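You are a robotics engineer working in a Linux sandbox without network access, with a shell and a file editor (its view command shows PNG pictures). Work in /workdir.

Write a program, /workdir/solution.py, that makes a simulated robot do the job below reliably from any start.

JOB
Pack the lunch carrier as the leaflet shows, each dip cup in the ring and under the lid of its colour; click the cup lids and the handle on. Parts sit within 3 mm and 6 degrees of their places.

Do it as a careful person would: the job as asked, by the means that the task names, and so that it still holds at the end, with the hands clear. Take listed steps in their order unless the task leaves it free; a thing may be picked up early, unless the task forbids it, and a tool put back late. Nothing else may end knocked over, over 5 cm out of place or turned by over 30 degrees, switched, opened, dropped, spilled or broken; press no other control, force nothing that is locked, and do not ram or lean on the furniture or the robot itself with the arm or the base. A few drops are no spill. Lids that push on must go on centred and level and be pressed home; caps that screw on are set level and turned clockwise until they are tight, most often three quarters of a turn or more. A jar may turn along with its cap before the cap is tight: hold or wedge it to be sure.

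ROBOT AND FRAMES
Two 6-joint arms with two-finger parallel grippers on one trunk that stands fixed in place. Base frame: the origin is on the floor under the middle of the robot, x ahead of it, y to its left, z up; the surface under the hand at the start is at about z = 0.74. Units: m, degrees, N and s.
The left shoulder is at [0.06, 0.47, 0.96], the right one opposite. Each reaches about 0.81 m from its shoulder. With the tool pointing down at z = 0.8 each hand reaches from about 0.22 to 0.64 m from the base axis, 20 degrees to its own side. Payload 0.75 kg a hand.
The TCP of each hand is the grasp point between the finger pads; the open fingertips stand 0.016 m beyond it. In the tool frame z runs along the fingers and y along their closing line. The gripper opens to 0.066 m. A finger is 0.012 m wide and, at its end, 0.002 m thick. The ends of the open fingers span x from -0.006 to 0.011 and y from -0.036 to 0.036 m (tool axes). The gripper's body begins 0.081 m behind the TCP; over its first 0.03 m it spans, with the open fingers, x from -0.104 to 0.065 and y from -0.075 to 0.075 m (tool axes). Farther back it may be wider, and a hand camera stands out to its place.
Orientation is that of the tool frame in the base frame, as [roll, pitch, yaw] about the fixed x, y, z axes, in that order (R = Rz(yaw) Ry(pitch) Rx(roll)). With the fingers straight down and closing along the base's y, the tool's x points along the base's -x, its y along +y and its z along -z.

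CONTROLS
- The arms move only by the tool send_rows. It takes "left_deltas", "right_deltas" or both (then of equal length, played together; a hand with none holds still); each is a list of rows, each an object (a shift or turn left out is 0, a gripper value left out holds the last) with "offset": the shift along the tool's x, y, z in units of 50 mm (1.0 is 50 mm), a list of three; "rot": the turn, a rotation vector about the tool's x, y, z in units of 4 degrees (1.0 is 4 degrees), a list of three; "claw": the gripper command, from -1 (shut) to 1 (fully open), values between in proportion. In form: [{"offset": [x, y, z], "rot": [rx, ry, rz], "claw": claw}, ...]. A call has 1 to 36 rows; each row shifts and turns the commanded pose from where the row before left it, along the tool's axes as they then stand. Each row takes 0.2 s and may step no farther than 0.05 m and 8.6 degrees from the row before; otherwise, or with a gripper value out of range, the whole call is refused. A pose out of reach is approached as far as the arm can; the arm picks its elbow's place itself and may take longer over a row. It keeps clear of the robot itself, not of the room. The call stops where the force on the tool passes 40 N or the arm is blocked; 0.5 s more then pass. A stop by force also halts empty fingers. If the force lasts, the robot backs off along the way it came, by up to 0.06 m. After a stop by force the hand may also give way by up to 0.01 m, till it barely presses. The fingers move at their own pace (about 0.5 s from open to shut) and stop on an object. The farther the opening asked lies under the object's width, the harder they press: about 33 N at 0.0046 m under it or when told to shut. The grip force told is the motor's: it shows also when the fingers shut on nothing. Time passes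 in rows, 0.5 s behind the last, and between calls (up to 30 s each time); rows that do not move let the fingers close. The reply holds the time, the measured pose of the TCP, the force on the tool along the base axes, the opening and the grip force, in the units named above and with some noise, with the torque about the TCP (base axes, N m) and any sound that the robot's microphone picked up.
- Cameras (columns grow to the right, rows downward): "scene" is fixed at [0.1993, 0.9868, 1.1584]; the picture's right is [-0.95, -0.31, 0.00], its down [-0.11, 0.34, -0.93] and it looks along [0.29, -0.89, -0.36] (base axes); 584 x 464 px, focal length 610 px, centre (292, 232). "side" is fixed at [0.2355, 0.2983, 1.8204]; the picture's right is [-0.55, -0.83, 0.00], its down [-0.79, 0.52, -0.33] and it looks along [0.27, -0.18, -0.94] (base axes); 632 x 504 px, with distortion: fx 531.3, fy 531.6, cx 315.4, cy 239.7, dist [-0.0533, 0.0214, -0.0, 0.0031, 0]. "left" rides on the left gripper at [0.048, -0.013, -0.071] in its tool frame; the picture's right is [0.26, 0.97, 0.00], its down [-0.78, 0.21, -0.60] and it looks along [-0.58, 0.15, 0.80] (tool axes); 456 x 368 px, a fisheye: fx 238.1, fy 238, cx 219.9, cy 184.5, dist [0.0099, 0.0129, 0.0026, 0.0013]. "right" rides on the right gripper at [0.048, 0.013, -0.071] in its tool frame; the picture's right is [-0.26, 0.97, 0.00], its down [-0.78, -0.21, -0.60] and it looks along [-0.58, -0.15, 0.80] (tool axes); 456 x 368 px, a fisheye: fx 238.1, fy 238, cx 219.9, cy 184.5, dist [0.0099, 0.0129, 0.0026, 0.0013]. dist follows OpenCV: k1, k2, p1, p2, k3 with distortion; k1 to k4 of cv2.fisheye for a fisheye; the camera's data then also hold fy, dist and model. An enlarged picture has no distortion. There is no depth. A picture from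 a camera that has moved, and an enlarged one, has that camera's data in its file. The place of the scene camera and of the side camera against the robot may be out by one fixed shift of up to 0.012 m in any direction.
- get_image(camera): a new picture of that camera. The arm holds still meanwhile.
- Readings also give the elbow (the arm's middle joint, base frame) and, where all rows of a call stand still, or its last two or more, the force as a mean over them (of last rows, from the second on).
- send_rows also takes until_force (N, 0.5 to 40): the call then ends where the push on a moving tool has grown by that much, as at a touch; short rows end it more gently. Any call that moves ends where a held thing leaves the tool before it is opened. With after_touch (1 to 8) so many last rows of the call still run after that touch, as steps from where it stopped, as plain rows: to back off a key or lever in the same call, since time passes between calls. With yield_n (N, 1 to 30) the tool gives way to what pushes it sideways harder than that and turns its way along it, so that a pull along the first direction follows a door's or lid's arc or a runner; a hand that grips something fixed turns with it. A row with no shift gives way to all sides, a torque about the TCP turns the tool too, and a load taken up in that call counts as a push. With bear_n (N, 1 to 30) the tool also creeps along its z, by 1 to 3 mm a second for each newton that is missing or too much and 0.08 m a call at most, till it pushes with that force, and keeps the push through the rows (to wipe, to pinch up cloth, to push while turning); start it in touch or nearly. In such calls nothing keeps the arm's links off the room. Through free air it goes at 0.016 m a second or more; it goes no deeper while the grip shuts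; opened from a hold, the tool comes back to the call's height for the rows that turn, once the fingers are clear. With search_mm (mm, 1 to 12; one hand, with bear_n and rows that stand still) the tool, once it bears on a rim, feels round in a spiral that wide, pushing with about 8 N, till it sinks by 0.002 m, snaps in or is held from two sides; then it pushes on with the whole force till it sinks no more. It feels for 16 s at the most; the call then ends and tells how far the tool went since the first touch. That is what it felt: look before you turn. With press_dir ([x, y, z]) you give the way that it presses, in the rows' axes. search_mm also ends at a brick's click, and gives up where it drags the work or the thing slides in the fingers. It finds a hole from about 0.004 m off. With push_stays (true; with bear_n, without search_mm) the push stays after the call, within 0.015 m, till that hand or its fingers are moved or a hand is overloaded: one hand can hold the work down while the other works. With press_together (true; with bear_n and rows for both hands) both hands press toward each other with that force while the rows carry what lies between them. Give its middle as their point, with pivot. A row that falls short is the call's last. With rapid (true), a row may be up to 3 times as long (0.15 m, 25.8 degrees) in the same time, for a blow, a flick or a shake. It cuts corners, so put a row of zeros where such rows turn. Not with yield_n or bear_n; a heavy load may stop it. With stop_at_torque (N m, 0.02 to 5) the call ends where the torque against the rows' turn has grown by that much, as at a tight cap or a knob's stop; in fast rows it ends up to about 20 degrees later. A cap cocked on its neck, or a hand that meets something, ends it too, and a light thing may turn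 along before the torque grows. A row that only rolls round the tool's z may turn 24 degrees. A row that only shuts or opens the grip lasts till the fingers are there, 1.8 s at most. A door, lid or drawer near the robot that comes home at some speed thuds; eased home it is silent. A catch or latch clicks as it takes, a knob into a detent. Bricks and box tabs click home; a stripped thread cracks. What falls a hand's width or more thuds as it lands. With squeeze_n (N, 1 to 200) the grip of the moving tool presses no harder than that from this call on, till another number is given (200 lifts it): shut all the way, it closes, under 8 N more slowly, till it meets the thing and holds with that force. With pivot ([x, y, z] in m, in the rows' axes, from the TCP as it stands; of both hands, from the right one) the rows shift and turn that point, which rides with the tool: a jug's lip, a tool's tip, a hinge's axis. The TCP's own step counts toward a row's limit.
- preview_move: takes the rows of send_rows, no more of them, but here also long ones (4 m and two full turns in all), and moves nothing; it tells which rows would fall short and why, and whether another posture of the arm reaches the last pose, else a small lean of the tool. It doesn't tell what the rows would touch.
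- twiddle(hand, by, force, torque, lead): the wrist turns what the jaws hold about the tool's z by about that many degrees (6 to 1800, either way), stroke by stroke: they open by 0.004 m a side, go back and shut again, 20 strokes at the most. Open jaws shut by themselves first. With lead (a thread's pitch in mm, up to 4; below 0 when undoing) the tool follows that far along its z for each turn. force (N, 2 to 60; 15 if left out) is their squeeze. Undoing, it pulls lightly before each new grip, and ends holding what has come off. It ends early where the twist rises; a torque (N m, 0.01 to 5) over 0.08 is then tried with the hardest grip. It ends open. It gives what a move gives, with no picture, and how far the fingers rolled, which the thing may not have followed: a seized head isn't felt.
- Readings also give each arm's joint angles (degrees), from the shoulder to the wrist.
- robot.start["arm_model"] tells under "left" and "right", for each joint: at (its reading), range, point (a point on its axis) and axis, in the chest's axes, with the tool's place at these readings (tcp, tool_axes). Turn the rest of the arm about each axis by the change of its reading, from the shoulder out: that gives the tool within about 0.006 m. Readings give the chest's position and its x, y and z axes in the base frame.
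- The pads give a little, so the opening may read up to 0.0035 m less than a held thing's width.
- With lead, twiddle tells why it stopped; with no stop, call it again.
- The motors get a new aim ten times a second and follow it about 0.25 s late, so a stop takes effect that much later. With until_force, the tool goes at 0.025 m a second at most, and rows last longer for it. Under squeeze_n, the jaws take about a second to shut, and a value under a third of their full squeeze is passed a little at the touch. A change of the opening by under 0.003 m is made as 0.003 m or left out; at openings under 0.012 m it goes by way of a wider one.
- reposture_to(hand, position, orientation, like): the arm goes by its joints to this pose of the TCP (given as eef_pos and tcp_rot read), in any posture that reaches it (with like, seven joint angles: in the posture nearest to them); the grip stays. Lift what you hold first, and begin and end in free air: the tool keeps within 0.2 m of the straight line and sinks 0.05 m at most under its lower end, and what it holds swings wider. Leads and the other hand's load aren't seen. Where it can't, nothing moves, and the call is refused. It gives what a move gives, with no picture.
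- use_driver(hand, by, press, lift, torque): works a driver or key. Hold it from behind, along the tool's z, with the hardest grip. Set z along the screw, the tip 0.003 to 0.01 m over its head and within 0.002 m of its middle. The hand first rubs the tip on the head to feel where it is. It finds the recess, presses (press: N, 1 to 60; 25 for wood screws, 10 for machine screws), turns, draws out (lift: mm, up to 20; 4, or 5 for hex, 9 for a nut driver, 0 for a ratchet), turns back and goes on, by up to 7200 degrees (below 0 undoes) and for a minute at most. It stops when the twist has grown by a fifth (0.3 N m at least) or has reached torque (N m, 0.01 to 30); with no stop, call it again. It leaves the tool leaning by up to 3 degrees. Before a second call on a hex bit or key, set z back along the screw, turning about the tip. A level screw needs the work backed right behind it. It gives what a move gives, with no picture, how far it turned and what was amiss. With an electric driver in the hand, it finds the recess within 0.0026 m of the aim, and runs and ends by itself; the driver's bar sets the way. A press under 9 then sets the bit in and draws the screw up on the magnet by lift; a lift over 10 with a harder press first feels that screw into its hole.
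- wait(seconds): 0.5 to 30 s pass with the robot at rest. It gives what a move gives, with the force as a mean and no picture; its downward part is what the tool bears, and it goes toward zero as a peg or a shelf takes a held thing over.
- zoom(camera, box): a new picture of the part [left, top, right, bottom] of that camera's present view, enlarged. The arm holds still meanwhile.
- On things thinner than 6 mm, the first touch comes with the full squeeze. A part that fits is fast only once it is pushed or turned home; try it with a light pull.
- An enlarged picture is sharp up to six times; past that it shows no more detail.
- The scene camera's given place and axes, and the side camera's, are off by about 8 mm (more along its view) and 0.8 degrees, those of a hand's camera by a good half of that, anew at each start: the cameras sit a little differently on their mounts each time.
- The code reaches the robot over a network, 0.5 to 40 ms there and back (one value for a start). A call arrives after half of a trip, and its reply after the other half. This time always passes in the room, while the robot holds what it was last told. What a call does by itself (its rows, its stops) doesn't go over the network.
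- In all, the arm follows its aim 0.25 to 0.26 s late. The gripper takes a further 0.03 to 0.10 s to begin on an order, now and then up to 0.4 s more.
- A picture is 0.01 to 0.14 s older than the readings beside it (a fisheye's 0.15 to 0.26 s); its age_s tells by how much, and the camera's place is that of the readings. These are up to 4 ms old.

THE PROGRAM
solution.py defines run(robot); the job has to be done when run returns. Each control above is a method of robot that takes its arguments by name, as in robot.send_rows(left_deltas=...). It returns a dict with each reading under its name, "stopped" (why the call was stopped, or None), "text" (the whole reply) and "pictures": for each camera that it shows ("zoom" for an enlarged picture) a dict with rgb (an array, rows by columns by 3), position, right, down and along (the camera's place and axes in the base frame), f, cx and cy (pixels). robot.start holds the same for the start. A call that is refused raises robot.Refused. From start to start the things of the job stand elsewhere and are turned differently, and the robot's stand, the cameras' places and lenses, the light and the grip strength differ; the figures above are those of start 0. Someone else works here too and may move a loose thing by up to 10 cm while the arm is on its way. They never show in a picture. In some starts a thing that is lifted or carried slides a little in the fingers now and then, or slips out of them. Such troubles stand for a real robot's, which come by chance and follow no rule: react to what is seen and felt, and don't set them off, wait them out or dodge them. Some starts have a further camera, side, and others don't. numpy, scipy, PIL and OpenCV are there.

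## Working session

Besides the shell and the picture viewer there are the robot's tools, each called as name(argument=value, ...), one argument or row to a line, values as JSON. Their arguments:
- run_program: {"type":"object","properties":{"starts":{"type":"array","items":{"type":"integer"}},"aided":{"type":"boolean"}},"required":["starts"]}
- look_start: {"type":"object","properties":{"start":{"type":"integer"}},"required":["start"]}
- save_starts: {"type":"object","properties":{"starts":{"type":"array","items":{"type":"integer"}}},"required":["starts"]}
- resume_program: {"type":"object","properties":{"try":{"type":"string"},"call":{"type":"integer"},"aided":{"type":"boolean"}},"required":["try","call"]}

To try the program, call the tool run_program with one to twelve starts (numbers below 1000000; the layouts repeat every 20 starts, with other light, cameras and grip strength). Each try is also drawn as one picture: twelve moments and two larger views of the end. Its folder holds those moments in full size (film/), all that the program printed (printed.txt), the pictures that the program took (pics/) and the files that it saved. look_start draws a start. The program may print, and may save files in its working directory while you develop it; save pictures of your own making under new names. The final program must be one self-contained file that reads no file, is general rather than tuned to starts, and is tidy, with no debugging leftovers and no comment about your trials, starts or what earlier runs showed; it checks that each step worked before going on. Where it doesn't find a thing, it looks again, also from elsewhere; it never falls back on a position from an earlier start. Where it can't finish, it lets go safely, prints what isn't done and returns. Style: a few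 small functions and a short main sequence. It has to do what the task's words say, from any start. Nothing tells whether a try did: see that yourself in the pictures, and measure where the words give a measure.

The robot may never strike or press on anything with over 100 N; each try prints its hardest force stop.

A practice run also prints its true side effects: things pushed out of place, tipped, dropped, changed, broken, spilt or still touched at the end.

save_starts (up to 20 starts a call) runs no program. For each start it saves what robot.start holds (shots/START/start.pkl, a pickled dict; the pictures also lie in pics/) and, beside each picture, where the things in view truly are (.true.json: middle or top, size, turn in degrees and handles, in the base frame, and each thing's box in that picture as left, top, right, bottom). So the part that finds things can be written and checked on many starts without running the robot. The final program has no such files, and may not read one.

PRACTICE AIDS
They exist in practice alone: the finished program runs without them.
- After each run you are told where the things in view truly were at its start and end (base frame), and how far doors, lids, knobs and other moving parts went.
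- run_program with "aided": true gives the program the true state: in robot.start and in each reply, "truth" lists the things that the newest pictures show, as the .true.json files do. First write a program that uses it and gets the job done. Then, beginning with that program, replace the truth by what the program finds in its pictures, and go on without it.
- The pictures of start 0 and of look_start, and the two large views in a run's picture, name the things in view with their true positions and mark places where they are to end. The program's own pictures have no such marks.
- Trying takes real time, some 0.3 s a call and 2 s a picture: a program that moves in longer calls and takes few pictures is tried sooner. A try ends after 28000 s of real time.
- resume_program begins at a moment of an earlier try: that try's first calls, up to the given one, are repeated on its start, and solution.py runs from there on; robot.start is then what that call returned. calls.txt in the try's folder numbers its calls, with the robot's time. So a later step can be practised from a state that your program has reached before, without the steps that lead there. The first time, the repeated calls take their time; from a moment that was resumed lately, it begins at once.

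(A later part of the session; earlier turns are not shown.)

run_program(
  starts=[1,2,4,6,9,12,13,14,18,19],
  aided=true,
)

```text
start 1: the program ran to its end; ended at 70 s after 68 calls; force stops 0; side effects: none; picture: runs/007_start1/film.png
truly, at the start (base frame, m): carrier frame middle [0.486, 0.112, 0.824], turned -5.0 degrees; blue rice tin middle [0.35, 0.43, 0.769], turned -90.0 degrees; red adobo tin middle [0.51, 0.43, 0.769], turned -90.0 degrees; yellow dip tin middle [0.333, -0.108, 0.769], turned -84.0 degrees; red dip cup middle [0.572, 0.309, 0.757], turned 117.0 degrees; yellow dip cup middle [0.322, 0.306, 0.757], turned -108.0 degrees; green dip cup middle [0.465, 0.285, 0.757], turned -90.0 degrees; carrier lid middle [0.508, -0.125, 0.759], turned 83.0 degrees; red cup lid middle [0.397, 0.285, 0.749], turned -90.0 degrees; yellow cup lid middle [0.426, -0.373, 0.745], turned -71.0 degrees; green cup lid middle [0.543, -0.248, 0.749], turned -170.0 degrees; carrier handle middle [0.339, -0.294, 0.755], turned 118.0 degrees; carrier lid tray middle [0.43, -0.19, 0.748], turned -90.0 degrees; rice and adobo tray middle [0.43, 0.38, 0.746], turned -90.0 degrees
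truly, at the end (base frame, m): carrier frame middle [0.486, 0.112, 0.824], turned -5.0 degrees; blue rice tin middle [0.35, 0.43, 0.769], turned -90.0 degrees; red adobo tin middle [0.51, 0.43, 0.769], turned -90.0 degrees; yellow dip tin middle [0.333, -0.108, 0.769], turned -84.0 degrees; red dip cup middle [0.572, 0.309, 0.757], turned 117.0 degrees; yellow dip cup middle [0.322, 0.306, 0.757], turned -108.0 degrees; green dip cup middle [0.465, 0.285, 0.757], turned -90.0 degrees; carrier lid middle [0.508, -0.125, 0.759], turned 83.0 degrees; red cup lid middle [0.397, 0.285, 0.749], turned -90.0 degrees; yellow cup lid middle [0.426, -0.373, 0.745], turned -71.0 degrees; green cup lid middle [0.543, -0.248, 0.749], turned -170.0 degrees; carrier handle middle [0.339, -0.294, 0.755], turned 118.0 degrees; rice and adobo tray middle [0.43, 0.38, 0.746], turned -90.0 degrees; carrier lid tray middle [0.43, -0.19, 0.748], turned -90.0 degrees; lunch carrier leaflet middle [0.722, 0.11, 0.873], turned -92.0 degrees
 0.4 ] [-0.3  -0.65 -0.23] [-0.12 -0.65 -0.46 -0.01 -0.44 -0.22  0.09  1.61  0.58  0.08  0.13  0.09]
[0. 0. 0.] [-0.06 -0.72 -0.8 ] [-0.11  0.08  0.07] [-0.12 -0.57 -0.46  0.1  -0.4  -0.16  0.09  1.65  0.58  0.13  0.22  0.12]
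[ 2.  0. -4.] [ 0.04  0.28 -0.1 ] [-0.21  0.07  0.07] [-0.16 -0.68 -0.55  0.18 -0.23 -0.17  0.01  1.59  0.39  0.29  0.3   0.09]
[0. 0. 0.] [ 0.24  1.08 -0.8 ] [0.17 0.23 0.07] [-0.26 -0.6  -0.55  0.2  -0.31 -0.19 -0.04  1.63  0.39  0.32  0.15  0.07]
[ 0. -2. -4.] [0.04 0.38 0.2 ] [-0.18 -0.13  0.07] [-0.3  -0.8  -0.7   0.21 -0.03 -0.17 -0.06  1.53  0.1   0.35  0.29  0.08]
[ 0.  0. -4.] [-0.26 -0.42  0.4 ] [ 0.08  0.11 -0.13] [-0.26 -0.68 -0.58  0.22 -0.28 -0.2  -0.04  1.59  0.35  0.36  0.16  0.05]
[-1.  0. -4.] [ 0.14  0.48 -0.4 ] [ 0.1   0.02 -0.13] [-0.27 -0.68 -0.6   0.2  -0.29 -0.33 -0.05  1.6   0.31  0.34  0.16 -0.01]
[ 0.  0. -4.] [-0.36  0.78 -0.2 ] [ 0.18  0.13 -0.13] [-0.28 -0.68 -0.62  0.17 -0.43 -0.44 -0.06  1.6   0.27  0.32  0.09 -0.07]
[ 0.  0. -4.] [-0.06 -0.62 -0.7 ] [-0.17 -0.23  0.37] [-0.25 -0.78 -0.75  0.15 -0.04 -0.08 -0.03  1.55 -0.01  0.31  0.29  0.11]
[0. 0. 0.] [ 0.25 -0.35  2.2 ] [-0.15 -0.42  0.03] [-0.17 -0.88 -0.73  0.07  0.03 -0.02  0.01  1.36  0.05  0.23  0.32  0.24]
[0. 0. 0.] [-0.85  0.35 -1.3 ] [ 0.26  0.33 -0.27] [-0.16 -0.76 -0.74  0.12 -0.06 -0.12  0.03  1.42  0.03  0.25  0.13  0.03]
[0. 0. 0.] [-0.45  0.05 -1.  ] [ 0.16  0.32 -0.27] [-0.17 -0.68 -0.7   0.16 -0.25 -0.35  0.02  1.57  0.06  0.34  0.03 -0.08]
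[0. 0. 0.] [-0.35 -0.35  1.6 ] [-0.2  -0.02  0.03] [-0.16 -0.74 -0.66  0.21 -0.32 -0.33  0.03  1.45  0.14  0.44  0.   -0.07]
[ 2.  0. -4.] [ 1.55 -0.65  0.5 ] [-0.25 -0.43 -0.07] [-0.17 -0.77 -0.65  0.16  0.01 -0.36  0.01  1.44  0.17  0.33  0.16 -0.13]
[0. 0. 0.] [-0.15  0.95 -0.9 ] [0.17 0.22 0.03] [-0.21 -0.74 -0.68  0.19 -0.05 -0.41 -0.03  1.46  0.14  0.34  0.06 -0.15]
[ 0. -2. -4.] [0.85 0.75 1.  ] [ 0.12 -0.19  0.03] [-0.25 -0.78 -0.63  0.1  -0.15 -0.39 -0.05  1.44  0.24  0.26  0.   -0.15]
[ 0.  0. -4.] [ 0.35 -0.75  0.7 ] [ 0.12 -0.19  0.03] [-0.14 -0.69 -0.52 -0.08 -0.27 -0.31  0.01  1.49  0.47  0.17 -0.05 -0.07]
[-1.  0. -4.] [-0.65 -0.65 -1.  ] [-0.21  0.08  0.13] [-0.13 -0.71 -0.61  0.08 -0.02 -0.26  0.03  1.46  0.28  0.25  0.07  0.04]
[ 0.  0. -4.] [ 0.35 -0.25  0.6 ] [ 0.21 -0.08 -0.17] [-0.09 -0.6  -0.49  0.   -0.24 -0.28  0.06  1.51  0.52  0.09 -0.04 -0.  ]
[ 0.  0. -4.] [-0.55 -0.35  0.2 ] [-0.12  0.19  0.03] [-0.1  -0.61 -0.48  0.18 -0.3  -0.3   0.05  1.51  0.55  0.18 -0.07 -0.01]

start 2: the program ran to its end; ended at 24 s after 24 calls; force stops 0; side effects: none; picture: runs/007_start2/film.png
truly, at the start (base frame, m): carrier frame middle [0.455, 0.142, 0.824], turned -116.0 degrees; blue rice tin middle [0.427, 0.517, 0.769], turned 166.0 degrees; red adobo tin middle [0.61, 0.48, 0.769], turned -90.0 degrees; yellow dip tin middle [0.45, -0.095, 0.769], turned -90.0 degrees; red dip cup middle [0.725, 0.448, 0.754], turned 37.0 degrees; yellow dip cup middle [0.396, 0.341, 0.757], turned -180.0 degrees; green dip cup middle [0.565, 0.335, 0.757], turned -90.0 degrees; carrier lid middle [0.61, -0.09, 0.759], turned -90.0 degrees; red cup lid middle [0.496, 0.319, 0.749], turned -111.0 degrees; yellow cup lid middle [0.595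, -0.238, 0.749], turned -90.0 degrees; green cup lid middle [0.65, -0.26, 0.749], turned 97.0 degrees; carrier handle middle [0.475, -0.24, 0.775], turned 0.0 degrees; carrier lid tray middle [0.53, -0.14, 0.748], turned -90.0 degrees
truly, at the end (base frame, m): carrier frame middle [0.455, 0.142, 0.824], turned -116.0 degrees; blue rice tin middle [0.427, 0.517, 0.769], turned 166.0 degrees; red adobo tin middle [0.61, 0.48, 0.769], turned -90.0 degrees; yellow dip tin middle [0.45, -0.095, 0.769], turned -90.0 degrees; red dip cup middle [0.725, 0.448, 0.754], turned 37.0 degrees; yellow dip cup middle [0.396, 0.341, 0.757], turned -180.0 degrees; green dip cup middle [0.565, 0.335, 0.757], turned -90.0 degrees; carrier lid middle [0.61, -0.09, 0.759], turned -90.0 degrees; red cup lid middle [0.496, 0.319, 0.749], turned -111.0 degrees; yellow cup lid middle [0.595, -0.238, 0.749], turned -90.0 degrees; green cup lid middle [0.65, -0.26, 0.749], turned 97.0 degrees; carrier handle middle [0.475, -0.24, 0.775], turned 0.0 degrees; rice and adobo tray middle [0.53, 0.43, 0.746], turned -90.0 degrees; carrier lid tray middle [0.53, -0.14, 0.748], turned -90.0 degrees
left [-50.29  71.34  71.82   0.01  90.16 -50.29] False
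right [ 60.36  62.11  52.4    0.   100.52  60.36] False
True [ 0.73  6.24 -2.31] [ 49.9   -6.12 -72.48]
True [-1.06  1.4  13.29] [ 46.58  14.35 -58.05]

start 4: the program ran to its end; ended at 25 s after 24 calls; force stops 0; side effects: none; picture: runs/007_start4/film.png
truly, at the start (base frame, m): carrier frame middle [0.405, 0.12, 0.824], turned -7.0 degrees; blue rice tin middle [0.396, 0.466, 0.769], turned -2.0 degrees; red adobo tin middle [0.56, 0.43, 0.769], turned -90.0 degrees; yellow dip tin middle [0.421, -0.105, 0.769], turned 94.0 degrees; red dip cup middle [0.58, 0.285, 0.757], turned -90.0 degrees; yellow dip cup middle [0.425, 0.326, 0.757], turned -150.0 degrees; green dip cup middle [0.515, 0.285, 0.757], turned -90.0 degrees; carrier lid middle [0.574, -0.11, 0.759], turned 92.0 degrees; red cup lid middle [0.438, 0.254, 0.749], turned -91.0 degrees; yellow cup lid middle [0.519, -0.376, 0.745], turned -24.0 degrees; green cup lid middle [0.605, -0.265, 0.749], turned -90.0 degrees; carrier handle middle [0.384, -0.28, 0.775], turned 137.0 degrees; carrier lid tray middle [0.48, -0.19, 0.748], turned -90.0 degrees
truly, at the end (base frame, m): carrier frame middle [0.405, 0.12, 0.824], turned -7.0 degrees; blue rice tin middle [0.396, 0.466, 0.769], turned -2.0 degrees; red adobo tin middle [0.56, 0.43, 0.769], turned -90.0 degrees; yellow dip tin middle [0.421, -0.105, 0.769], turned 94.0 degrees; red dip cup middle [0.58, 0.285, 0.757], turned -90.0 degrees; yellow dip cup middle [0.425, 0.326, 0.757], turned -150.0 degrees; green dip cup middle [0.515, 0.285, 0.757], turned -90.0 degrees; carrier lid middle [0.574, -0.11, 0.759], turned 92.0 degrees; red cup lid middle [0.438, 0.254, 0.749], turned -91.0 degrees; yellow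 cup lid middle [0.519, -0.376, 0.745], turned -24.0 degrees; green cup lid middle [0.605, -0.265, 0.749], turned -90.0 degrees; carrier handle middle [0.384, -0.28, 0.775], turned 137.0 degrees; rice and adobo tray middle [0.48, 0.38, 0.746], turned -90.0 degrees; carrier lid tray middle [0.48, -0.19, 0.748], turned -90.0 degrees
left [-59.82  68.16  61.46   0.04  97.37 -59.82] False
right [60.51 61.8  54.66 -0.03 97.81 60.51] False
True [ 4.79  1.37 -7.08] [ 53.51 -11.14 -77.72]
True [-4.25  2.78 -1.65] [ 43.69  15.62 -72.68]

start 6: the program ran to its end; ended at 24 s after 24 calls; force stops 0; side effects: none; picture: runs/007_start6/film.png
truly, at the start (base frame, m): carrier frame middle [0.48, 0.03, 0.824], turned -11.0 degrees; blue rice tin middle [0.35, 0.33, 0.769], turned -90.0 degrees; red adobo tin middle [0.51, 0.33, 0.769], turned -90.0 degrees; yellow dip tin middle [0.35, -0.245, 0.769], turned -90.0 degrees; red dip cup middle [0.555, 0.176, 0.757], turned 147.0 degrees; yellow dip cup middle [0.296, 0.192, 0.757], turned -29.0 degrees; green dip cup middle [0.457, 0.167, 0.757], turned 31.0 degrees; carrier lid middle [0.51, -0.24, 0.759], turned -90.0 degrees; red cup lid middle [0.397, 0.185, 0.749], turned -90.0 degrees; yellow cup lid middle [0.471, -0.344, 0.749], turned 76.0 degrees; green cup lid middle [0.555, -0.365, 0.749], turned -90.0 degrees; carrier handle middle [0.375, -0.39, 0.775], turned 0.0 degrees; carrier lid tray middle [0.43, -0.29, 0.748], turned -90.0 degrees; rice and adobo tray middle [0.43, 0.28, 0.746], turned -90.0 degrees; lunch carrier leaflet middle [0.719, 0.104, 0.873], turned -93.0 degrees
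truly, at the end (base frame, m): carrier frame middle [0.48, 0.03, 0.824], turned -11.0 degrees; blue rice tin middle [0.35, 0.33, 0.769], turned -90.0 degrees; red adobo tin middle [0.51, 0.33, 0.769], turned -90.0 degrees; yellow dip tin middle [0.35, -0.245, 0.769], turned -90.0 degrees; red dip cup middle [0.555, 0.176, 0.757], turned 147.0 degrees; yellow dip cup middle [0.296, 0.192, 0.757], turned -29.0 degrees; green dip cup middle [0.457, 0.167, 0.757], turned 31.0 degrees; carrier lid middle [0.51, -0.24, 0.759], turned -90.0 degrees; red cup lid middle [0.397, 0.185, 0.749], turned -90.0 degrees; yellow cup lid middle [0.471, -0.344, 0.749], turned 76.0 degrees; green cup lid middle [0.555, -0.365, 0.749], turned -90.0 degrees; carrier handle middle [0.375, -0.39, 0.775], turned 0.0 degrees; carrier lid tray middle [0.43, -0.29, 0.748], turned -90.0 degrees; rice and adobo tray middle [0.43, 0.28, 0.746], turned -90.0 degrees
left [-54.96  46.87  40.5   -0.01  97.23 -54.85] False
right [31.54 72.07 83.28  0.02 79.59 31.44] False
False [0. 0. 0.] [ 47.19 -13.02 -70.36]
True [ 7.22  2.84 -7.61] [ 55.01  15.87 -78.35]

start 9: the program ran to its end; ended at 70 s after 68 calls; force stops 0; side effects: none; picture: runs/007_start9/film.png
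truly, at the start (base frame, m): carrier frame middle [0.495, 0.129, 0.824], turned -177.0 degrees; blue rice tin middle [0.4, 0.48, 0.769], turned -90.0 degrees; red adobo tin middle [0.56, 0.48, 0.769], turned -90.0 degrees; yellow dip tin middle [0.4, -0.095, 0.769], turned -90.0 degrees; red dip cup middle [0.556, 0.348, 0.757], turned 36.0 degrees; yellow dip cup middle [0.355, 0.32, 0.757], turned -162.0 degrees; green dip cup middle [0.481, 0.24, 0.754], turned 134.0 degrees; carrier lid middle [0.56, -0.09, 0.759], turned -90.0 degrees; red cup lid middle [0.447, 0.335, 0.749], turned -90.0 degrees; yellow cup lid middle [0.545, -0.238, 0.749], turned -90.0 degrees; green cup lid middle [0.605, -0.215, 0.749], turned -90.0 degrees; carrier handle middle [0.425, -0.24, 0.775], turned 0.0 degrees; carrier lid tray middle [0.48, -0.14, 0.748], turned -90.0 degrees; rice and adobo tray middle [0.48, 0.43, 0.746], turned -90.0 degrees; lunch carrier leaflet middle [0.763, 0.142, 0.873], turned -89.0 degrees
truly, at the end (base frame, m): carrier frame middle [0.495, 0.129, 0.824], turned -177.0 degrees; blue rice tin middle [0.4, 0.48, 0.769], turned -90.0 degrees; red adobo tin middle [0.56, 0.48, 0.769], turned -90.0 degrees; yellow dip tin middle [0.4, -0.095, 0.769], turned -90.0 degrees; red dip cup middle [0.556, 0.348, 0.757], turned 36.0 degrees; yellow dip cup middle [0.355, 0.32, 0.757], turned -162.0 degrees; green dip cup middle [0.481, 0.24, 0.754], turned 134.0 degrees; carrier lid middle [0.56, -0.09, 0.759], turned -90.0 degrees; red cup lid middle [0.447, 0.335, 0.749], turned -90.0 degrees; yellow cup lid middle [0.545, -0.238, 0.749], turned -90.0 degrees; green cup lid middle [0.605, -0.215, 0.749], turned -90.0 degrees; carrier handle middle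 [0.425, -0.24, 0.775], turned 0.0 degrees; rice and adobo tray middle [0.48, 0.43, 0.746], turned -90.0 degrees; carrier lid tray middle [0.48, -0.14, 0.748], turned -90.0 degrees; lunch carrier leaflet middle [0.763, 0.142, 0.873], turned -89.0 degrees
-0.26  0.78 -0.3 ] [0.18 0.13 0.37] [ 0.06 -0.   -0.08 -0.43 -0.15  0.04  0.24  1.63  0.36 -0.2   0.18  0.22]
[0. 0. 0.] [-0.26  0.58  0.  ] [ 0.18  0.13 -0.03] [ 0.05  0.01 -0.02 -0.44 -0.35  0.03  0.24  1.65  0.39 -0.21  0.08  0.19]
[ 2.  0. -4.] [-0.46 -0.22  2.2 ] [-0.27 -0.24 -0.03] [ 0.07 -0.26 -0.08 -0.44 -0.21  0.03  0.28  1.51  0.26 -0.21  0.15  0.21]
[0. 0. 0.] [ 0.04 -0.02  0.9 ] [-0.17 -0.23 -0.03] [ 0.08 -0.45 -0.24 -0.45 -0.11  0.03  0.29  1.42  0.18 -0.22  0.35  0.2 ]
[ 0. -2. -4.] [-0.06 -0.02 -0.1 ] [-0.02  0.1  -0.13] [ 0.06 -0.41 -0.22 -0.39 -0.16 -0.09  0.28  1.43  0.2  -0.19  0.33  0.14]
[ 0.  0. -4.] [ 0.94 -0.12  1.9 ] [-0.08 -0.11  0.27] [ 0.04 -0.39 -0.04 -0.4  -0.37  0.08  0.26  1.46  0.57 -0.21  0.22  0.23]
[-1.  0. -4.] [ 0.44  0.28 -1.1 ] [ 0.2   0.03 -0.03] [ 0.03 -0.32 -0.01 -0.44 -0.42  0.07  0.25  1.59  0.62 -0.26  0.2   0.2 ]
[ 0.  0. -4.] [ 0.24 -0.02 -1.4 ] [ 0.    0.   -0.03] [ 0.02 -0.3  -0.08 -0.44 -0.24  0.05  0.25  1.64  0.49 -0.26  0.29  0.18]
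[ 0.  0. -4.] [-0.26 -0.02 -1.1 ] [ 0.    0.   -0.03] [ 0.03 -0.31 -0.18 -0.44 -0.06  0.05  0.25  1.63  0.29 -0.26  0.38  0.18]
[0. 0. 0.] [0.55 0.15 3.1 ] [-0.27 -0.23  0.13] [-0.03 -0.41 -0.1  -0.44 -0.15  0.07  0.22  1.42  0.46 -0.25  0.33  0.23]
[0. 0. 0.] [-0.65 -0.35  1.2 ] [-0.09 -0.11 -0.07] [ 0.05 -0.54 -0.1  -0.44 -0.16  0.08  0.27  1.36  0.45 -0.26  0.33  0.26]
[0. 0. 0.] [-0.45  0.05  0.1 ] [-0.   -0.    0.03] [ 0.07 -0.6  -0.13 -0.44 -0.16  0.11  0.3   1.33  0.42 -0.26  0.33  0.29]
[0. 0. 0.] [-0.05  0.05 -2.4 ] [0.27 0.23 0.03] [ 0.07 -0.37 -0.16 -0.45 -0.17  0.13  0.3   1.44  0.4  -0.26  0.32  0.33]
[ 2.  0. -4.] [-0.25  0.55  1.3 ] [0.09 0.11 0.03] [ 0.06 -0.4  -0.09 -0.45 -0.46  0.13  0.27  1.42  0.55 -0.26  0.17  0.32]
[0. 0. 0.] [0.05 0.35 0.4 ] [0.19 0.12 0.03] [ 0.05 -0.32 -0.   -0.46 -0.74  0.14  0.27  1.46  0.73 -0.27  0.03  0.33]
[ 0. -2. -4.] [ 0.05 -0.35  0.7 ] [-0.36 -0.35  0.03] [ 0.07 -0.57 -0.13 -0.46 -0.34  0.19  0.28  1.34  0.47 -0.27  0.23  0.36]
[ 0.  0. -4.] [ 0.05 -0.65 -0.4 ] [-0.   -0.    0.03] [ 0.09 -0.48 -0.09 -0.46 -0.32  0.22  0.3   1.39  0.54 -0.27  0.24  0.43]
[-1.  0. -4.] [ 0.05  0.45 -0.4 ] [0.09 0.11 0.03] [ 0.07 -0.46 -0.1  -0.45 -0.39  0.21  0.28  1.43  0.54 -0.27  0.21  0.42]
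[ 0.  0. -4.] [-0.25  0.25 -0.3 ] [-0.1  -0.01 -0.27] [ 0.05 -0.55 -0.19 -0.43 -0.24  0.09  0.27  1.38  0.36 -0.24  0.29  0.3 ]
[ 0.  0. -4.] [0.05 0.15 0.4 ] [ 0.01 -0.1   0.13] [ 0.06 -0.61 -0.2  -0.46 -0.22  0.23  0.27  1.35  0.34 -0.31  0.29  0.36]

start 12: the program ran to its end; ended at 70 s after 68 calls; force stops 0; side effects: none; picture: runs/007_start12/film.png
truly, at the start (base frame, m): carrier frame middle [0.576, 0.058, 0.824], turned -19.0 degrees; blue rice tin middle [0.45, 0.38, 0.769], turned -90.0 degrees; red adobo tin middle [0.61, 0.38, 0.769], turned -90.0 degrees; yellow dip tin middle [0.45, -0.195, 0.769], turned -90.0 degrees; red dip cup middle [0.649, 0.258, 0.757], turned 17.0 degrees; yellow dip cup middle [0.408, 0.212, 0.757], turned 56.0 degrees; green dip cup middle [0.565, 0.235, 0.757], turned -90.0 degrees; carrier lid middle [0.592, -0.217, 0.759], turned 0.0 degrees; red cup lid middle [0.509, 0.201, 0.749], turned -86.0 degrees; yellow cup lid middle [0.595, -0.338, 0.749], turned -90.0 degrees; green cup lid middle [0.655, -0.315, 0.749], turned -90.0 degrees; carrier handle middle [0.475, -0.34, 0.775], turned 0.0 degrees; carrier lid tray middle [0.53, -0.24, 0.748], turned -90.0 degrees; rice and adobo tray middle [0.53, 0.33, 0.746], turned -90.0 degrees
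truly, at the end (base frame, m): carrier frame middle [0.576, 0.058, 0.824], turned -19.0 degrees; blue rice tin middle [0.45, 0.38, 0.769], turned -90.0 degrees; red adobo tin middle [0.61, 0.38, 0.769], turned -90.0 degrees; yellow dip tin middle [0.45, -0.195, 0.769], turned -90.0 degrees; red dip cup middle [0.649, 0.258, 0.757], turned 17.0 degrees; yellow dip cup middle [0.408, 0.212, 0.757], turned 56.0 degrees; green dip cup middle [0.565, 0.235, 0.757], turned -90.0 degrees; carrier lid middle [0.592, -0.217, 0.759], turned 0.0 degrees; red cup lid middle [0.509, 0.201, 0.749], turned -86.0 degrees; yellow cup lid middle [0.595, -0.338, 0.749], turned -90.0 degrees; green cup lid middle [0.655, -0.315, 0.749], turned -90.0 degrees; carrier handle middle [0.475, -0.34, 0.775], turned 0.0 degrees; rice and adobo tray middle [0.53, 0.33, 0.746], turned -90.0 degrees; carrier lid tray middle [0.53, -0.24, 0.748], turned -90.0 degrees
32  0.8 ] [-0.4  -0.06 -0.23] [-0.16 -0.41 -0.27  0.17 -0.07 -0.34  0.01  1.7   0.43  0.18  0.06 -0.16]
[0. 0. 0.] [-0.56 -0.82  0.3 ] [-0.21  0.07 -0.13] [-0.15 -0.44 -0.27  0.25 -0.04 -0.41  0.03  1.69  0.43  0.34  0.11 -0.2 ]
[ 2.  0. -4.] [-0.16 -0.42  1.7 ] [-0.38 -0.16  0.17] [-0.15 -0.66 -0.33  0.31  0.15 -0.35  0.02  1.57  0.32  0.46  0.21 -0.07]
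[0. 0. 0.] [ 1.14  0.68 -0.8 ] [ 0.41 -0.04  0.17] [-0.16 -0.42 -0.04  0.18  0.03 -0.29  0.01  1.7   0.46  0.21 -0.04  0.05]
[ 0. -2. -4.] [0.94 1.48 2.2 ] [0.2  0.03 0.07] [-0.28 -0.39  0.15  0.09 -0.37 -0.32 -0.05  1.71  0.85  0.16 -0.24  0.02]
[ 0.  0. -4.] [-0.16  0.08 -2.1 ] [-0.11  0.08  0.07] [-0.32 -0.4  -0.04  0.2  -0.01 -0.3  -0.07  1.69  0.47  0.22 -0.06  0.02]
[-1.  0. -4.] [-0.36 -0.62 -0.2 ] [-0.11  0.08  0.07] [-0.3  -0.39 -0.04  0.26  0.02 -0.23 -0.06  1.72  0.47  0.33 -0.04  0.06]
[ 0.  0. -4.] [-0.26 -0.32  2.4 ] [ 0.    0.   -0.33] [-0.28 -0.4   0.14  0.26 -0.34 -0.34 -0.04  1.71  0.82  0.33 -0.22 -0.16]
[ 0.  0. -4.] [-0.76  0.38 -0.7 ] [ 0.1   0.02 -0.13] [-0.26 -0.49  0.01  0.23 -0.23 -0.4   0.01  1.67  0.56  0.31 -0.17 -0.19]
[0. 0. 0.] [0.45 0.45 1.6 ] [ 0.02 -0.2   0.23] [-0.27 -0.54  0.06  0.17 -0.34 -0.3   0.    1.57  0.67  0.24 -0.22  0.  ]
[0. 0. 0.] [-0.25  0.15 -1.8 ] [ 0.01 -0.1  -0.27] [-0.25 -0.58 -0.11  0.1   0.01 -0.38  0.02  1.55  0.32  0.21 -0.05 -0.16]
[0. 0. 0.] [-0.55  0.35 -1.8 ] [-0.01  0.1  -0.17] [-0.26 -0.62 -0.44  0.17  0.13 -0.54  0.01  1.53  0.16  0.24  0.2  -0.24]
[0. 0. 0.] [-0.15  0.45  0.3 ] [-0.01  0.1  -0.07] [-0.28 -0.66 -0.45  0.2   0.09 -0.65 -0.02  1.51  0.15  0.3   0.12 -0.29]
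[ 2.  0. -4.] [-0.25  0.05  1.7 ] [-0.09 -0.11  0.03] [-0.27 -0.8  -0.43  0.19  0.01 -0.62  0.01  1.44  0.21  0.29  0.08 -0.24]
[0. 0. 0.] [-0.05 -0.25  0.7 ] [-0.09 -0.11  0.03] [-0.26 -0.87 -0.42  0.18  0.04 -0.59  0.02  1.4   0.21  0.28  0.1  -0.18]
[ 0. -2. -4.] [-0.45  0.05 -0.2 ] [ 0.27  0.23 -0.07] [-0.22 -0.72 -0.33  0.18 -0.28 -0.6   0.04  1.48  0.4   0.27 -0.07 -0.19]
[ 0.  0. -4.] [ 0.15 -0.65  0.4 ] [-0.1  -0.01  0.23] [-0.21 -0.7  -0.27  0.2  -0.3  -0.51  0.05  1.51  0.52  0.3  -0.07 -0.09]
[-1.  0. -4.] [ 0.65 -0.75 -0.1 ] [-0.27 -0.23  0.03] [-0.21 -0.72 -0.31  0.21  0.02 -0.49  0.05  1.47  0.44  0.31  0.09 -0.07]
[ 0.  0. -4.] [-0.45  0.35 -0.3 ] [0.1  0.01 0.03] [-0.2  -0.76 -0.36  0.18  0.02 -0.46  0.07  1.46  0.34  0.29  0.09 -0.04]
[ 0.  0. -4.] [-0.35  0.45 -0.1 ] [0.09 0.11 0.03] [-0.2  -0.77 -0.37  0.2  -0.07 -0.46  0.06  1.45  0.31  0.3   0.04 -0.03]

start 13: the program ran to its end; ended at 70 s after 68 calls; force stops 0; side effects: none; picture: runs/007_start13/film.png
truly, at the start (base frame, m): carrier frame middle [0.437, 0.11, 0.824], turned 0.0 degrees; blue rice tin middle [0.4, 0.48, 0.769], turned -90.0 degrees; red adobo tin middle [0.56, 0.48, 0.769], turned -90.0 degrees; yellow dip tin middle [0.4, -0.095, 0.769], turned -90.0 degrees; red dip cup middle [0.615, 0.295, 0.757], turned -10.0 degrees; yellow dip cup middle [0.359, 0.303, 0.757], turned -171.0 degrees; green dip cup middle [0.435, 0.25, 0.754], turned -4.0 degrees; carrier lid middle [0.56, -0.09, 0.759], turned -90.0 degrees; red cup lid middle [0.441, 0.353, 0.749], turned 17.0 degrees; yellow cup lid middle [0.545, -0.238, 0.749], turned -90.0 degrees; green cup lid middle [0.622, -0.224, 0.749], turned 51.0 degrees; carrier handle middle [0.362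, -0.225, 0.755], turned 180.0 degrees; carrier lid tray middle [0.48, -0.14, 0.748], turned -90.0 degrees
truly, at the end (base frame, m): carrier frame middle [0.437, 0.11, 0.824], turned 0.0 degrees; blue rice tin middle [0.4, 0.48, 0.769], turned -90.0 degrees; red adobo tin middle [0.56, 0.48, 0.769], turned -90.0 degrees; yellow dip tin middle [0.4, -0.095, 0.769], turned -90.0 degrees; red dip cup middle [0.615, 0.295, 0.757], turned -10.0 degrees; yellow dip cup middle [0.359, 0.303, 0.757], turned -171.0 degrees; green dip cup middle [0.435, 0.25, 0.754], turned -4.0 degrees; carrier lid middle [0.56, -0.09, 0.759], turned -90.0 degrees; red cup lid middle [0.441, 0.353, 0.749], turned 17.0 degrees; yellow cup lid middle [0.545, -0.238, 0.749], turned -90.0 degrees; green cup lid middle [0.622, -0.224, 0.749], turned 51.0 degrees; carrier handle middle [0.362, -0.225, 0.755], turned 180.0 degrees; rice and adobo tray middle [0.48, 0.43, 0.746], turned -90.0 degrees; carrier lid tray middle [0.48, -0.14, 0.748], turned -90.0 degrees; lunch carrier leaflet middle [0.768, 0.159, 0.873], turned -91.0 degrees
62  0.7 ] [-0.2  -0.03 -0.03] [-0.18 -0.6  -0.36  0.01 -0.26 -0.33  0.1   1.77  0.46  0.25 -0.1   0.1 ]
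[0. 0. 0.] [ 0.64  0.08 -0.2 ] [-0.02  0.1  -0.03] [-0.22 -0.48 -0.19  0.05 -0.31 -0.37  0.03  1.83  0.54  0.31 -0.19  0.05]
[ 2.  0. -4.] [-0.56 -0.12 -0.5 ] [ 0.08  0.11 -0.03] [-0.2  -0.45 -0.2   0.06 -0.37 -0.36  0.06  1.84  0.52  0.33 -0.22  0.07]
[0. 0. 0.] [ 0.04  0.38 -0.7 ] [ 0.11 -0.08  0.17] [-0.19 -0.47 -0.28 -0.   -0.26 -0.29  0.08  1.81  0.44  0.27 -0.17  0.15]
[ 0. -2. -4.] [-0.66 -0.92 -1.1 ] [ 0.07  0.21 -0.03] [-0.12 -0.29 -0.23  0.08 -0.36 -0.26  0.12  1.9   0.5   0.32 -0.22  0.17]
[ 0.  0. -4.] [ 0.44 -0.32 -0.5 ] [-0.18 -0.13 -0.03] [-0.13 -0.32 -0.3   0.1  -0.08 -0.28  0.1   1.85  0.35  0.35 -0.08  0.13]
[-1.  0. -4.] [0.34 0.48 0.5 ] [-0.18 -0.13 -0.13] [-0.2  -0.4  -0.4   0.11  0.13 -0.45  0.06  1.69  0.15  0.36  0.03  0.05]
[ 0.  0. -4.] [-0.06  0.28 -0.9 ] [0.46 0.28 0.37] [-0.17 -0.09 -0.22  0.06 -0.27 -0.12  0.08  1.84  0.52  0.31 -0.17  0.21]
[ 0.  0. -4.] [-0.16 -0.72 -0.2 ] [-0.03  0.2  -0.13] [-0.17 -0.02 -0.1   0.19 -0.43 -0.17  0.08  1.99  0.74  0.37 -0.25  0.11]
[0. 0. 0.] [1.25 1.65 1.1 ] [-0.1  -0.01  0.13] [-0.4  -0.07 -0.1   0.21 -0.49 -0.24 -0.04  1.88  0.75  0.42 -0.28 -0.03]
[0. 0. 0.] [ 0.05 -0.25  1.  ] [-0.05 -0.41 -0.37] [-0.29 -0.24 -0.15  0.11 -0.31 -0.4   0.02  1.8   0.7   0.21 -0.19 -0.11]
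[0. 0. 0.] [ 0.45 -0.25  0.5 ] [ 0.02 -0.2   0.03] [-0.27 -0.23 -0.07 -0.02 -0.3  -0.32  0.06  1.8   0.74  0.15 -0.17 -0.06]
[0. 0. 0.] [ 0.15  0.45 -0.6 ] [ 0.11 -0.09  0.13] [-0.27 -0.24 -0.12 -0.13 -0.26 -0.25  0.07  1.79  0.63  0.09 -0.13  0.06]
[ 2.  0. -4.] [-0.65  0.35  0.8 ] [-0.17 -0.22  0.13] [-0.25 -0.52 -0.27 -0.16 -0.02 -0.18  0.11  1.65  0.34  0.08 -0.02  0.21]
[0. 0. 0.] [ 0.45 -0.85 -0.8 ] [0.09 0.11 0.13] [-0.24 -0.28 -0.04 -0.15 -0.07 -0.12  0.13  1.77  0.46  0.09 -0.12  0.34]
[ 0. -2. -4.] [0.25 0.65 0.8 ] [-0.11  0.09 -0.17] [-0.36 -0.36 -0.03 -0.09 -0.15 -0.25  0.07  1.73  0.47  0.14 -0.15  0.21]
[ 0.  0. -4.] [-0.65 -0.65  0.9 ] [-0.1  -0.01 -0.07] [-0.28 -0.42 -0.01 -0.07 -0.19 -0.23  0.11  1.7   0.52  0.19 -0.18  0.21]
[-1.  0. -4.] [-0.95  0.75 -1.8 ] [ 0.08  0.21 -0.07] [-0.29 -0.45 -0.17 -0.03 -0.06 -0.32  0.1   1.69  0.19  0.27 -0.11  0.17]
[ 0.  0. -4.] [-0.35  0.15  1.3 ] [-0.01  0.1  -0.17] [-0.3  -0.51 -0.11  0.01 -0.28 -0.47  0.09  1.66  0.31  0.34 -0.22  0.09]
[ 0.  0. -4.] [ 0.25 -0.15  0.8 ] [-0.   -0.    0.23] [-0.3  -0.49 -0.03  0.01 -0.42 -0.29  0.09  1.67  0.47  0.34 -0.29  0.18]

start 14: the program ran to its end; ended at 72 s after 68 calls; force stops 0; side effects: none; picture: runs/007_start14/film.png
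truly, at the start (base frame, m): carrier frame middle [0.512, 0.129, 0.824], turned 17.0 degrees; blue rice tin middle [0.361, 0.509, 0.769], turned 69.0 degrees; red adobo tin middle [0.561, 0.469, 0.769], turned -179.0 degrees; yellow dip tin middle [0.4, -0.095, 0.769], turned -90.0 degrees; red dip cup middle [0.593, 0.365, 0.757], turned 12.0 degrees; yellow dip cup middle [0.332, 0.329, 0.757], turned -64.0 degrees; green dip cup middle [0.493, 0.34, 0.757], turned -90.0 degrees; carrier lid middle [0.56, -0.09, 0.759], turned -90.0 degrees; red cup lid middle [0.412, 0.365, 0.749], turned -82.0 degrees; yellow cup lid middle [0.563, -0.261, 0.749], turned 111.0 degrees; green cup lid middle [0.618, -0.231, 0.749], turned -168.0 degrees; carrier handle middle [0.403, -0.219, 0.753], turned -170.0 degrees; carrier lid tray middle [0.48, -0.14, 0.748], turned -90.0 degrees; rice and adobo tray middle [0.458, 0.436, 0.746], turned -90.0 degrees; lunch carrier leaflet middle [0.772, 0.151, 0.873], turned -93.0 degrees
truly, at the end (base frame, m): carrier frame middle [0.512, 0.129, 0.824], turned 17.0 degrees; blue rice tin middle [0.361, 0.509, 0.769], turned 69.0 degrees; red adobo tin middle [0.561, 0.469, 0.769], turned -179.0 degrees; yellow dip tin middle [0.4, -0.095, 0.769], turned -90.0 degrees; red dip cup middle [0.593, 0.365, 0.757], turned 12.0 degrees; yellow dip cup middle [0.332, 0.329, 0.757], turned -64.0 degrees; green dip cup middle [0.493, 0.34, 0.757], turned -90.0 degrees; carrier lid middle [0.56, -0.09, 0.759], turned -90.0 degrees; red cup lid middle [0.412, 0.365, 0.749], turned -82.0 degrees; yellow cup lid middle [0.563, -0.261, 0.749], turned 111.0 degrees; green cup lid middle [0.618, -0.231, 0.749], turned -168.0 degrees; carrier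 handle middle [0.403, -0.219, 0.753], turned -170.0 degrees; rice and adobo tray middle [0.458, 0.436, 0.746], turned -90.0 degrees; carrier lid tray middle [0.48, -0.14, 0.748], turned -90.0 degrees; lunch carrier leaflet middle [0.772, 0.151, 0.873], turned -93.0 degrees
34 -0.82  1.1 ] [-0.36 -0.26  0.17] [-0.11 -0.38 -0.32 -0.15 -0.02 -0.22  0.13  1.64  0.27  0.03  0.28  0.01]
[0. 0. 0.] [-0.46  0.58  1.4 ] [0.18 0.13 0.07] [-0.11 -0.38 -0.21 -0.16 -0.22 -0.19  0.13  1.64  0.51  0.   -0.11  0.08]
[ 2.  0. -4.] [-0.36  0.98 -1.2 ] [0.08 0.11 0.07] [-0.13 -0.47 -0.37 -0.15 -0.09 -0.19  0.09  1.6   0.17  0.01 -0.05  0.09]
[0. 0. 0.] [ 0.54 -0.52  1.  ] [-0.1  -0.02 -0.03] [-0.15 -0.38 -0.07 -0.13 -0.16 -0.21  0.08  1.64  0.33  0.03 -0.2   0.07]
[ 0. -2. -4.] [0.84 0.28 1.9 ] [-0.07 -0.21 -0.03] [-0.19 -0.43  0.03 -0.17 -0.26 -0.27  0.06  1.61  0.52 -0.05 -0.24  0.03]
[ 0.  0. -4.] [-0.56  0.58  0.  ] [ 0.    0.   -0.03] [-0.19 -0.59 -0.1  -0.17 -0.15 -0.29  0.06  1.54  0.26 -0.05 -0.19  0.02]
[-1.  0. -4.] [ 0.04 -0.02  0.1 ] [ 0.    0.   -0.13] [-0.19 -0.58 -0.08 -0.17 -0.17 -0.39  0.05  1.54  0.29 -0.05 -0.2  -0.03]
[ 0.  0. -4.] [-0.06 -0.62  1.7 ] [-0.21  0.07  0.17] [-0.2  -0.59  0.04 -0.09 -0.35 -0.28  0.04  1.53  0.54  0.03 -0.29  0.03]
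[ 0.  0. -4.] [ 0.14  0.58 -1.2 ] [ 0.21 -0.07  0.07] [-0.19 -0.56 -0.03 -0.17 -0.26 -0.24  0.05  1.55  0.39 -0.13 -0.24  0.11]
[0. 0. 0.] [-1.45 -0.15  0.8 ] [-0.09 -0.11  0.03] [-0.07 -0.68 -0.14 -0.18 -0.16 -0.16  0.12  1.31  0.17 -0.14 -0.2   0.27]
[0. 0. 0.] [-0.35 -0.25 -1.8 ] [ 0.08  0.21 -0.27] [-0.06 -0.55 -0.23 -0.15 -0.14 -0.27  0.13  1.38  0.13 -0.1  -0.14  0.06]
[0. 0. 0.] [-0.05 -0.25 -1.4 ] [0.09 0.11 0.13] [-0.05 -0.49 -0.26 -0.14 -0.11 -0.15  0.13  1.5   0.11 -0.08 -0.1   0.12]
[0. 0. 0.] [0.25 0.15 1.1 ] [-0.09 -0.11  0.13] [-0.06 -0.53 -0.24 -0.15 -0.12 -0.1   0.12  1.42  0.13 -0.09 -0.11  0.21]
[ 2.  0. -4.] [-0.75  0.45  1.8 ] [-0.29 -0.13 -0.27] [-0.07 -0.86 -0.34 -0.1  -0.   -0.22  0.11  1.25 -0.08 -0.05 -0.05 -0.03]
[0. 0. 0.] [ 0.35 -0.05 -1.9 ] [0.1  0.01 0.13] [-0.07 -0.74 -0.45 -0.13  0.08 -0.11  0.11  1.31 -0.13 -0.1   0.12  0.03]
[ 0. -2. -4.] [ 0.05 -0.35  1.2 ] [-0.09 -0.11  0.23] [-0.04 -0.79 -0.4  -0.14  0.04  0.11  0.12  1.29 -0.03 -0.1   0.09  0.14]
[ 0.  0. -4.] [-0.45 -0.05  0.5 ] [-0.01  0.1   0.03] [-0.04 -0.82 -0.38 -0.11 -0.08  0.12  0.13  1.27  0.01 -0.07  0.04  0.16]
[-1.  0. -4.] [ 0.55 -0.05  3.9 ] [-0.11  0.09 -0.17] [-0.13 -0.83 -0.18 -0.06 -0.48 -0.11  0.08  1.26  0.41  0.04 -0.16  0.04]
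[ 0.  0. -4.] [-0.15  0.55 -2.6 ] [-0.19 -0.12 -0.27] [-0.17 -0.96 -0.38 -0.04 -0.08 -0.38  0.06  1.19  0.01  0.07  0.04 -0.09]
[ 0.  0. -4.] [-0.35  0.25 -1.7 ] [0.2  0.02 0.23] [-0.12 -0.89 -0.54 -0.09 -0.03 -0.12  0.09  1.23 -0.07 -0.02  0.14  0.04]

start 18: the program ran to its end; ended at 70 s after 68 calls; force stops 0; side effects: none; picture: runs/007_start18/film.png
truly, at the start (base frame, m): carrier frame middle [0.371, 0.036, 0.824], turned 81.0 degrees; blue rice tin middle [0.35, 0.38, 0.769], turned -90.0 degrees; red adobo tin middle [0.51, 0.38, 0.769], turned -90.0 degrees; yellow dip tin middle [0.35, -0.195, 0.769], turned -90.0 degrees; red dip cup middle [0.569, 0.221, 0.757], turned 5.0 degrees; yellow dip cup middle [0.33, 0.235, 0.757], turned -90.0 degrees; green dip cup middle [0.465, 0.235, 0.757], turned -90.0 degrees; carrier lid middle [0.5, -0.184, 0.759], turned 80.0 degrees; red cup lid middle [0.397, 0.235, 0.749], turned -90.0 degrees; yellow cup lid middle [0.526, -0.424, 0.745], turned 98.0 degrees; green cup lid middle [0.555, -0.315, 0.749], turned -90.0 degrees; carrier handle middle [0.325, -0.359, 0.773], turned -136.0 degrees; carrier lid tray middle [0.43, -0.24, 0.748], turned -90.0 degrees; rice and adobo tray middle [0.43, 0.33, 0.746], turned -90.0 degrees; lunch carrier leaflet middle [0.714, 0.055, 0.873], turned -91.0 degrees
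truly, at the end (base frame, m): carrier frame middle [0.371, 0.036, 0.824], turned 81.0 degrees; blue rice tin middle [0.35, 0.38, 0.769], turned -90.0 degrees; red adobo tin middle [0.51, 0.38, 0.769], turned -90.0 degrees; yellow dip tin middle [0.35, -0.195, 0.769], turned -90.0 degrees; red dip cup middle [0.569, 0.221, 0.757], turned 5.0 degrees; yellow dip cup middle [0.33, 0.235, 0.757], turned -90.0 degrees; green dip cup middle [0.465, 0.235, 0.757], turned -90.0 degrees; carrier lid middle [0.5, -0.184, 0.759], turned 80.0 degrees; red cup lid middle [0.397, 0.235, 0.749], turned -90.0 degrees; yellow cup lid middle [0.526, -0.424, 0.745], turned 98.0 degrees; green cup lid middle [0.555, -0.315, 0.749], turned -90.0 degrees; carrier handle middle [0.325, -0.359, 0.773], turned -136.0 degrees; rice and adobo tray middle [0.43, 0.33, 0.746], turned -90.0 degrees; carrier lid tray middle [0.43, -0.24, 0.748], turned -90.0 degrees; lunch carrier leaflet middle [0.714, 0.055, 0.873], turned -91.0 degrees
 [0.1  0.02 0.07] [-0.32 -0.27 -0.01  0.09 -0.57 -0.27 -0.05  1.85  0.81  0.27 -0.09  0.05]
[0. 0. 0.] [-0.26 -0.52  0.5 ] [-0.18 -0.13 -0.33] [-0.3  -0.33 -0.06  0.12 -0.39 -0.39 -0.03  1.74  0.69  0.28  0.   -0.18]
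[ 2.  0. -4.] [-0.66  0.08 -0.8 ] [-0.1  -0.02  0.07] [-0.29 -0.49 -0.25  0.14 -0.1  -0.31 -0.01  1.66  0.31  0.31  0.15 -0.14]
[0. 0. 0.] [-0.76  0.68 -2.4 ] [0.27 0.24 0.07] [-0.28 -0.44 -0.54  0.14 -0.08 -0.27 -0.01  1.68  0.17  0.3   0.19 -0.07]
[ 0. -2. -4.] [-0.26  0.58  3.2 ] [-0.07 -0.21  0.07] [-0.27 -0.69 -0.47  0.1  -0.24 -0.2  -0.    1.56  0.2   0.25  0.11 -0.03]
[ 0.  0. -4.] [ 0.54 -1.02  2.5 ] [-0.28 -0.15  0.07] [-0.27 -0.69 -0.28  0.17 -0.38 -0.17 -0.    1.56  0.59  0.29  0.04  0.02]
[-1.  0. -4.] [ 0.44 -0.22  0.7 ] [ 0.21 -0.07 -0.03] [-0.22 -0.61 -0.1   0.09 -0.67 -0.16  0.02  1.71  0.95  0.13 -0.1   0.04]
[ 0.  0. -4.] [-0.26  0.18 -0.8 ] [-0.07 -0.21 -0.03] [-0.2  -0.71 -0.3   0.01 -0.27 -0.15  0.06  1.53  0.55  0.09  0.1   0.06]
[ 0.  0. -4.] [ 0.04  0.18 -2.8 ] [-0.03  0.2  -0.03] [-0.24 -0.61 -0.44  0.14 -0.   -0.2  -0.    1.58  0.27  0.16  0.23  0.01]
[0. 0. 0.] [ 0.25 -0.05  2.8 ] [-0.1  -0.01  0.13] [-0.27 -0.64 -0.27  0.17 -0.34 -0.16 -0.02  1.52  0.61  0.21  0.06  0.08]
[0. 0. 0.] [ 0.25 -0.45 -2.  ] [-0.01  0.1  -0.07] [-0.29 -0.49 -0.31  0.2  -0.15 -0.2  -0.03  1.59  0.52  0.27  0.16  0.  ]
[0. 0. 0.] [-0.25  0.25  2.4 ] [-0.16 -0.32 -0.17] [-0.27 -0.64 -0.36  0.15 -0.13 -0.28 -0.01  1.31  0.5   0.17  0.2  -0.04]
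[0. 0. 0.] [-0.35  0.35  0.5 ] [-0.   -0.    0.23] [-0.26 -0.73 -0.41  0.15 -0.15 -0.09 -0.01  1.26  0.47  0.17  0.16  0.06]
[ 2.  0. -4.] [ 0.05  0.05 -0.3 ] [ 0.09  0.11 -0.17] [-0.27 -0.64 -0.38  0.16 -0.25 -0.16 -0.02  1.3   0.55  0.18  0.11 -0.09]
[0. 0. 0.] [-0.65  0.45 -0.7 ] [ 0.1   0.01 -0.17] [-0.25 -0.68 -0.48  0.13 -0.18 -0.25 -0.    1.24  0.34  0.16  0.14 -0.13]
[ 0. -2. -4.] [ 0.55 -0.05  0.7 ] [-0.19 -0.12 -0.17] [-0.3  -0.75 -0.47  0.17 -0.08 -0.44 -0.03  1.2   0.35  0.17  0.19 -0.23]
[ 0.  0. -4.] [-0.55  0.05  0.7 ] [ 0.09  0.11 -0.17] [-0.27 -0.75 -0.42  0.17 -0.3  -0.55 -0.01  1.2   0.45  0.19  0.09 -0.28]
[-1.  0. -4.] [ 0.05 -0.55  1.1 ] [ 0.02 -0.2   0.33] [-0.18 -0.76 -0.36  0.11 -0.36 -0.16  0.04  1.19  0.58  0.12  0.05 -0.09]
[ 0.  0. -4.] [ 0.45 -0.25 -0.4 ] [-0.19 -0.12  0.33] [-0.19 -0.8  -0.41  0.14 -0.1  -0.05  0.01  1.17  0.47  0.14  0.18  0.14]
[ 0.  0. -4.] [-0.05  0.15 -0.5 ] [-0.01  0.1   0.03] [-0.21 -0.77 -0.43  0.17 -0.09 -0.06 -0.01  1.18  0.43  0.17  0.19  0.12]

start 19: the program ran to its end; ended at 25 s after 24 calls; force stops 0; side effects: none; picture: runs/007_start19/film.png
truly, at the start (base frame, m): carrier frame middle [0.463, 0.194, 0.824], turned 142.0 degrees; blue rice tin middle [0.35, 0.53, 0.769], turned -90.0 degrees; red adobo tin middle [0.51, 0.53, 0.769], turned -90.0 degrees; yellow dip tin middle [0.35, -0.045, 0.769], turned -90.0 degrees; red dip cup middle [0.558, 0.39, 0.757], turned -58.0 degrees; yellow dip cup middle [0.291, 0.399, 0.757], turned 162.0 degrees; green dip cup middle [0.465, 0.385, 0.757], turned -90.0 degrees; carrier lid middle [0.51, -0.04, 0.759], turned -90.0 degrees; red cup lid middle [0.383, 0.354, 0.749], turned 1.0 degrees; yellow cup lid middle [0.518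, -0.142, 0.749], turned 18.0 degrees; green cup lid middle [0.563, -0.213, 0.749], turned -64.0 degrees; carrier handle middle [0.351, -0.165, 0.753], turned 175.0 degrees; carrier lid tray middle [0.43, -0.09, 0.748], turned -90.0 degrees; rice and adobo tray middle [0.43, 0.48, 0.746], turned -90.0 degrees; lunch carrier leaflet middle [0.724, 0.184, 0.873], turned -88.0 degrees
truly, at the end (base frame, m): carrier frame middle [0.463, 0.194, 0.824], turned 142.0 degrees; blue rice tin middle [0.35, 0.53, 0.769], turned -90.0 degrees; red adobo tin middle [0.51, 0.53, 0.769], turned -90.0 degrees; yellow dip tin middle [0.35, -0.045, 0.769], turned -90.0 degrees; red dip cup middle [0.558, 0.39, 0.757], turned -58.0 degrees; yellow dip cup middle [0.291, 0.399, 0.757], turned 162.0 degrees; green dip cup middle [0.465, 0.385, 0.757], turned -90.0 degrees; carrier lid middle [0.51, -0.04, 0.759], turned -90.0 degrees; red cup lid middle [0.383, 0.354, 0.749], turned 1.0 degrees; yellow cup lid middle [0.518, -0.142, 0.749], turned 18.0 degrees; green cup lid middle [0.563, -0.213, 0.749], turned -64.0 degrees; carrier handle middle [0.351, -0.165, 0.753], turned 175.0 degrees; rice and adobo tray middle [0.43, 0.48, 0.746], turned -90.0 degrees; carrier lid tray middle [0.43, -0.09, 0.748], turned -90.0 degrees; salt shaker middle [0.7, -0.57, 0.898], turned -90.0 degrees
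left [-19.57  72.18  77.2   -0.07  85.49 -19.37] False
right [54.99 47.26 47.68 -0.02 90.3  54.89] False
True [-0.21 -3.26 -7.63] [ 48.49 -15.68 -78.22]
True [-12.67   1.27  12.89] [ 36.76  14.75 -57.25]
```

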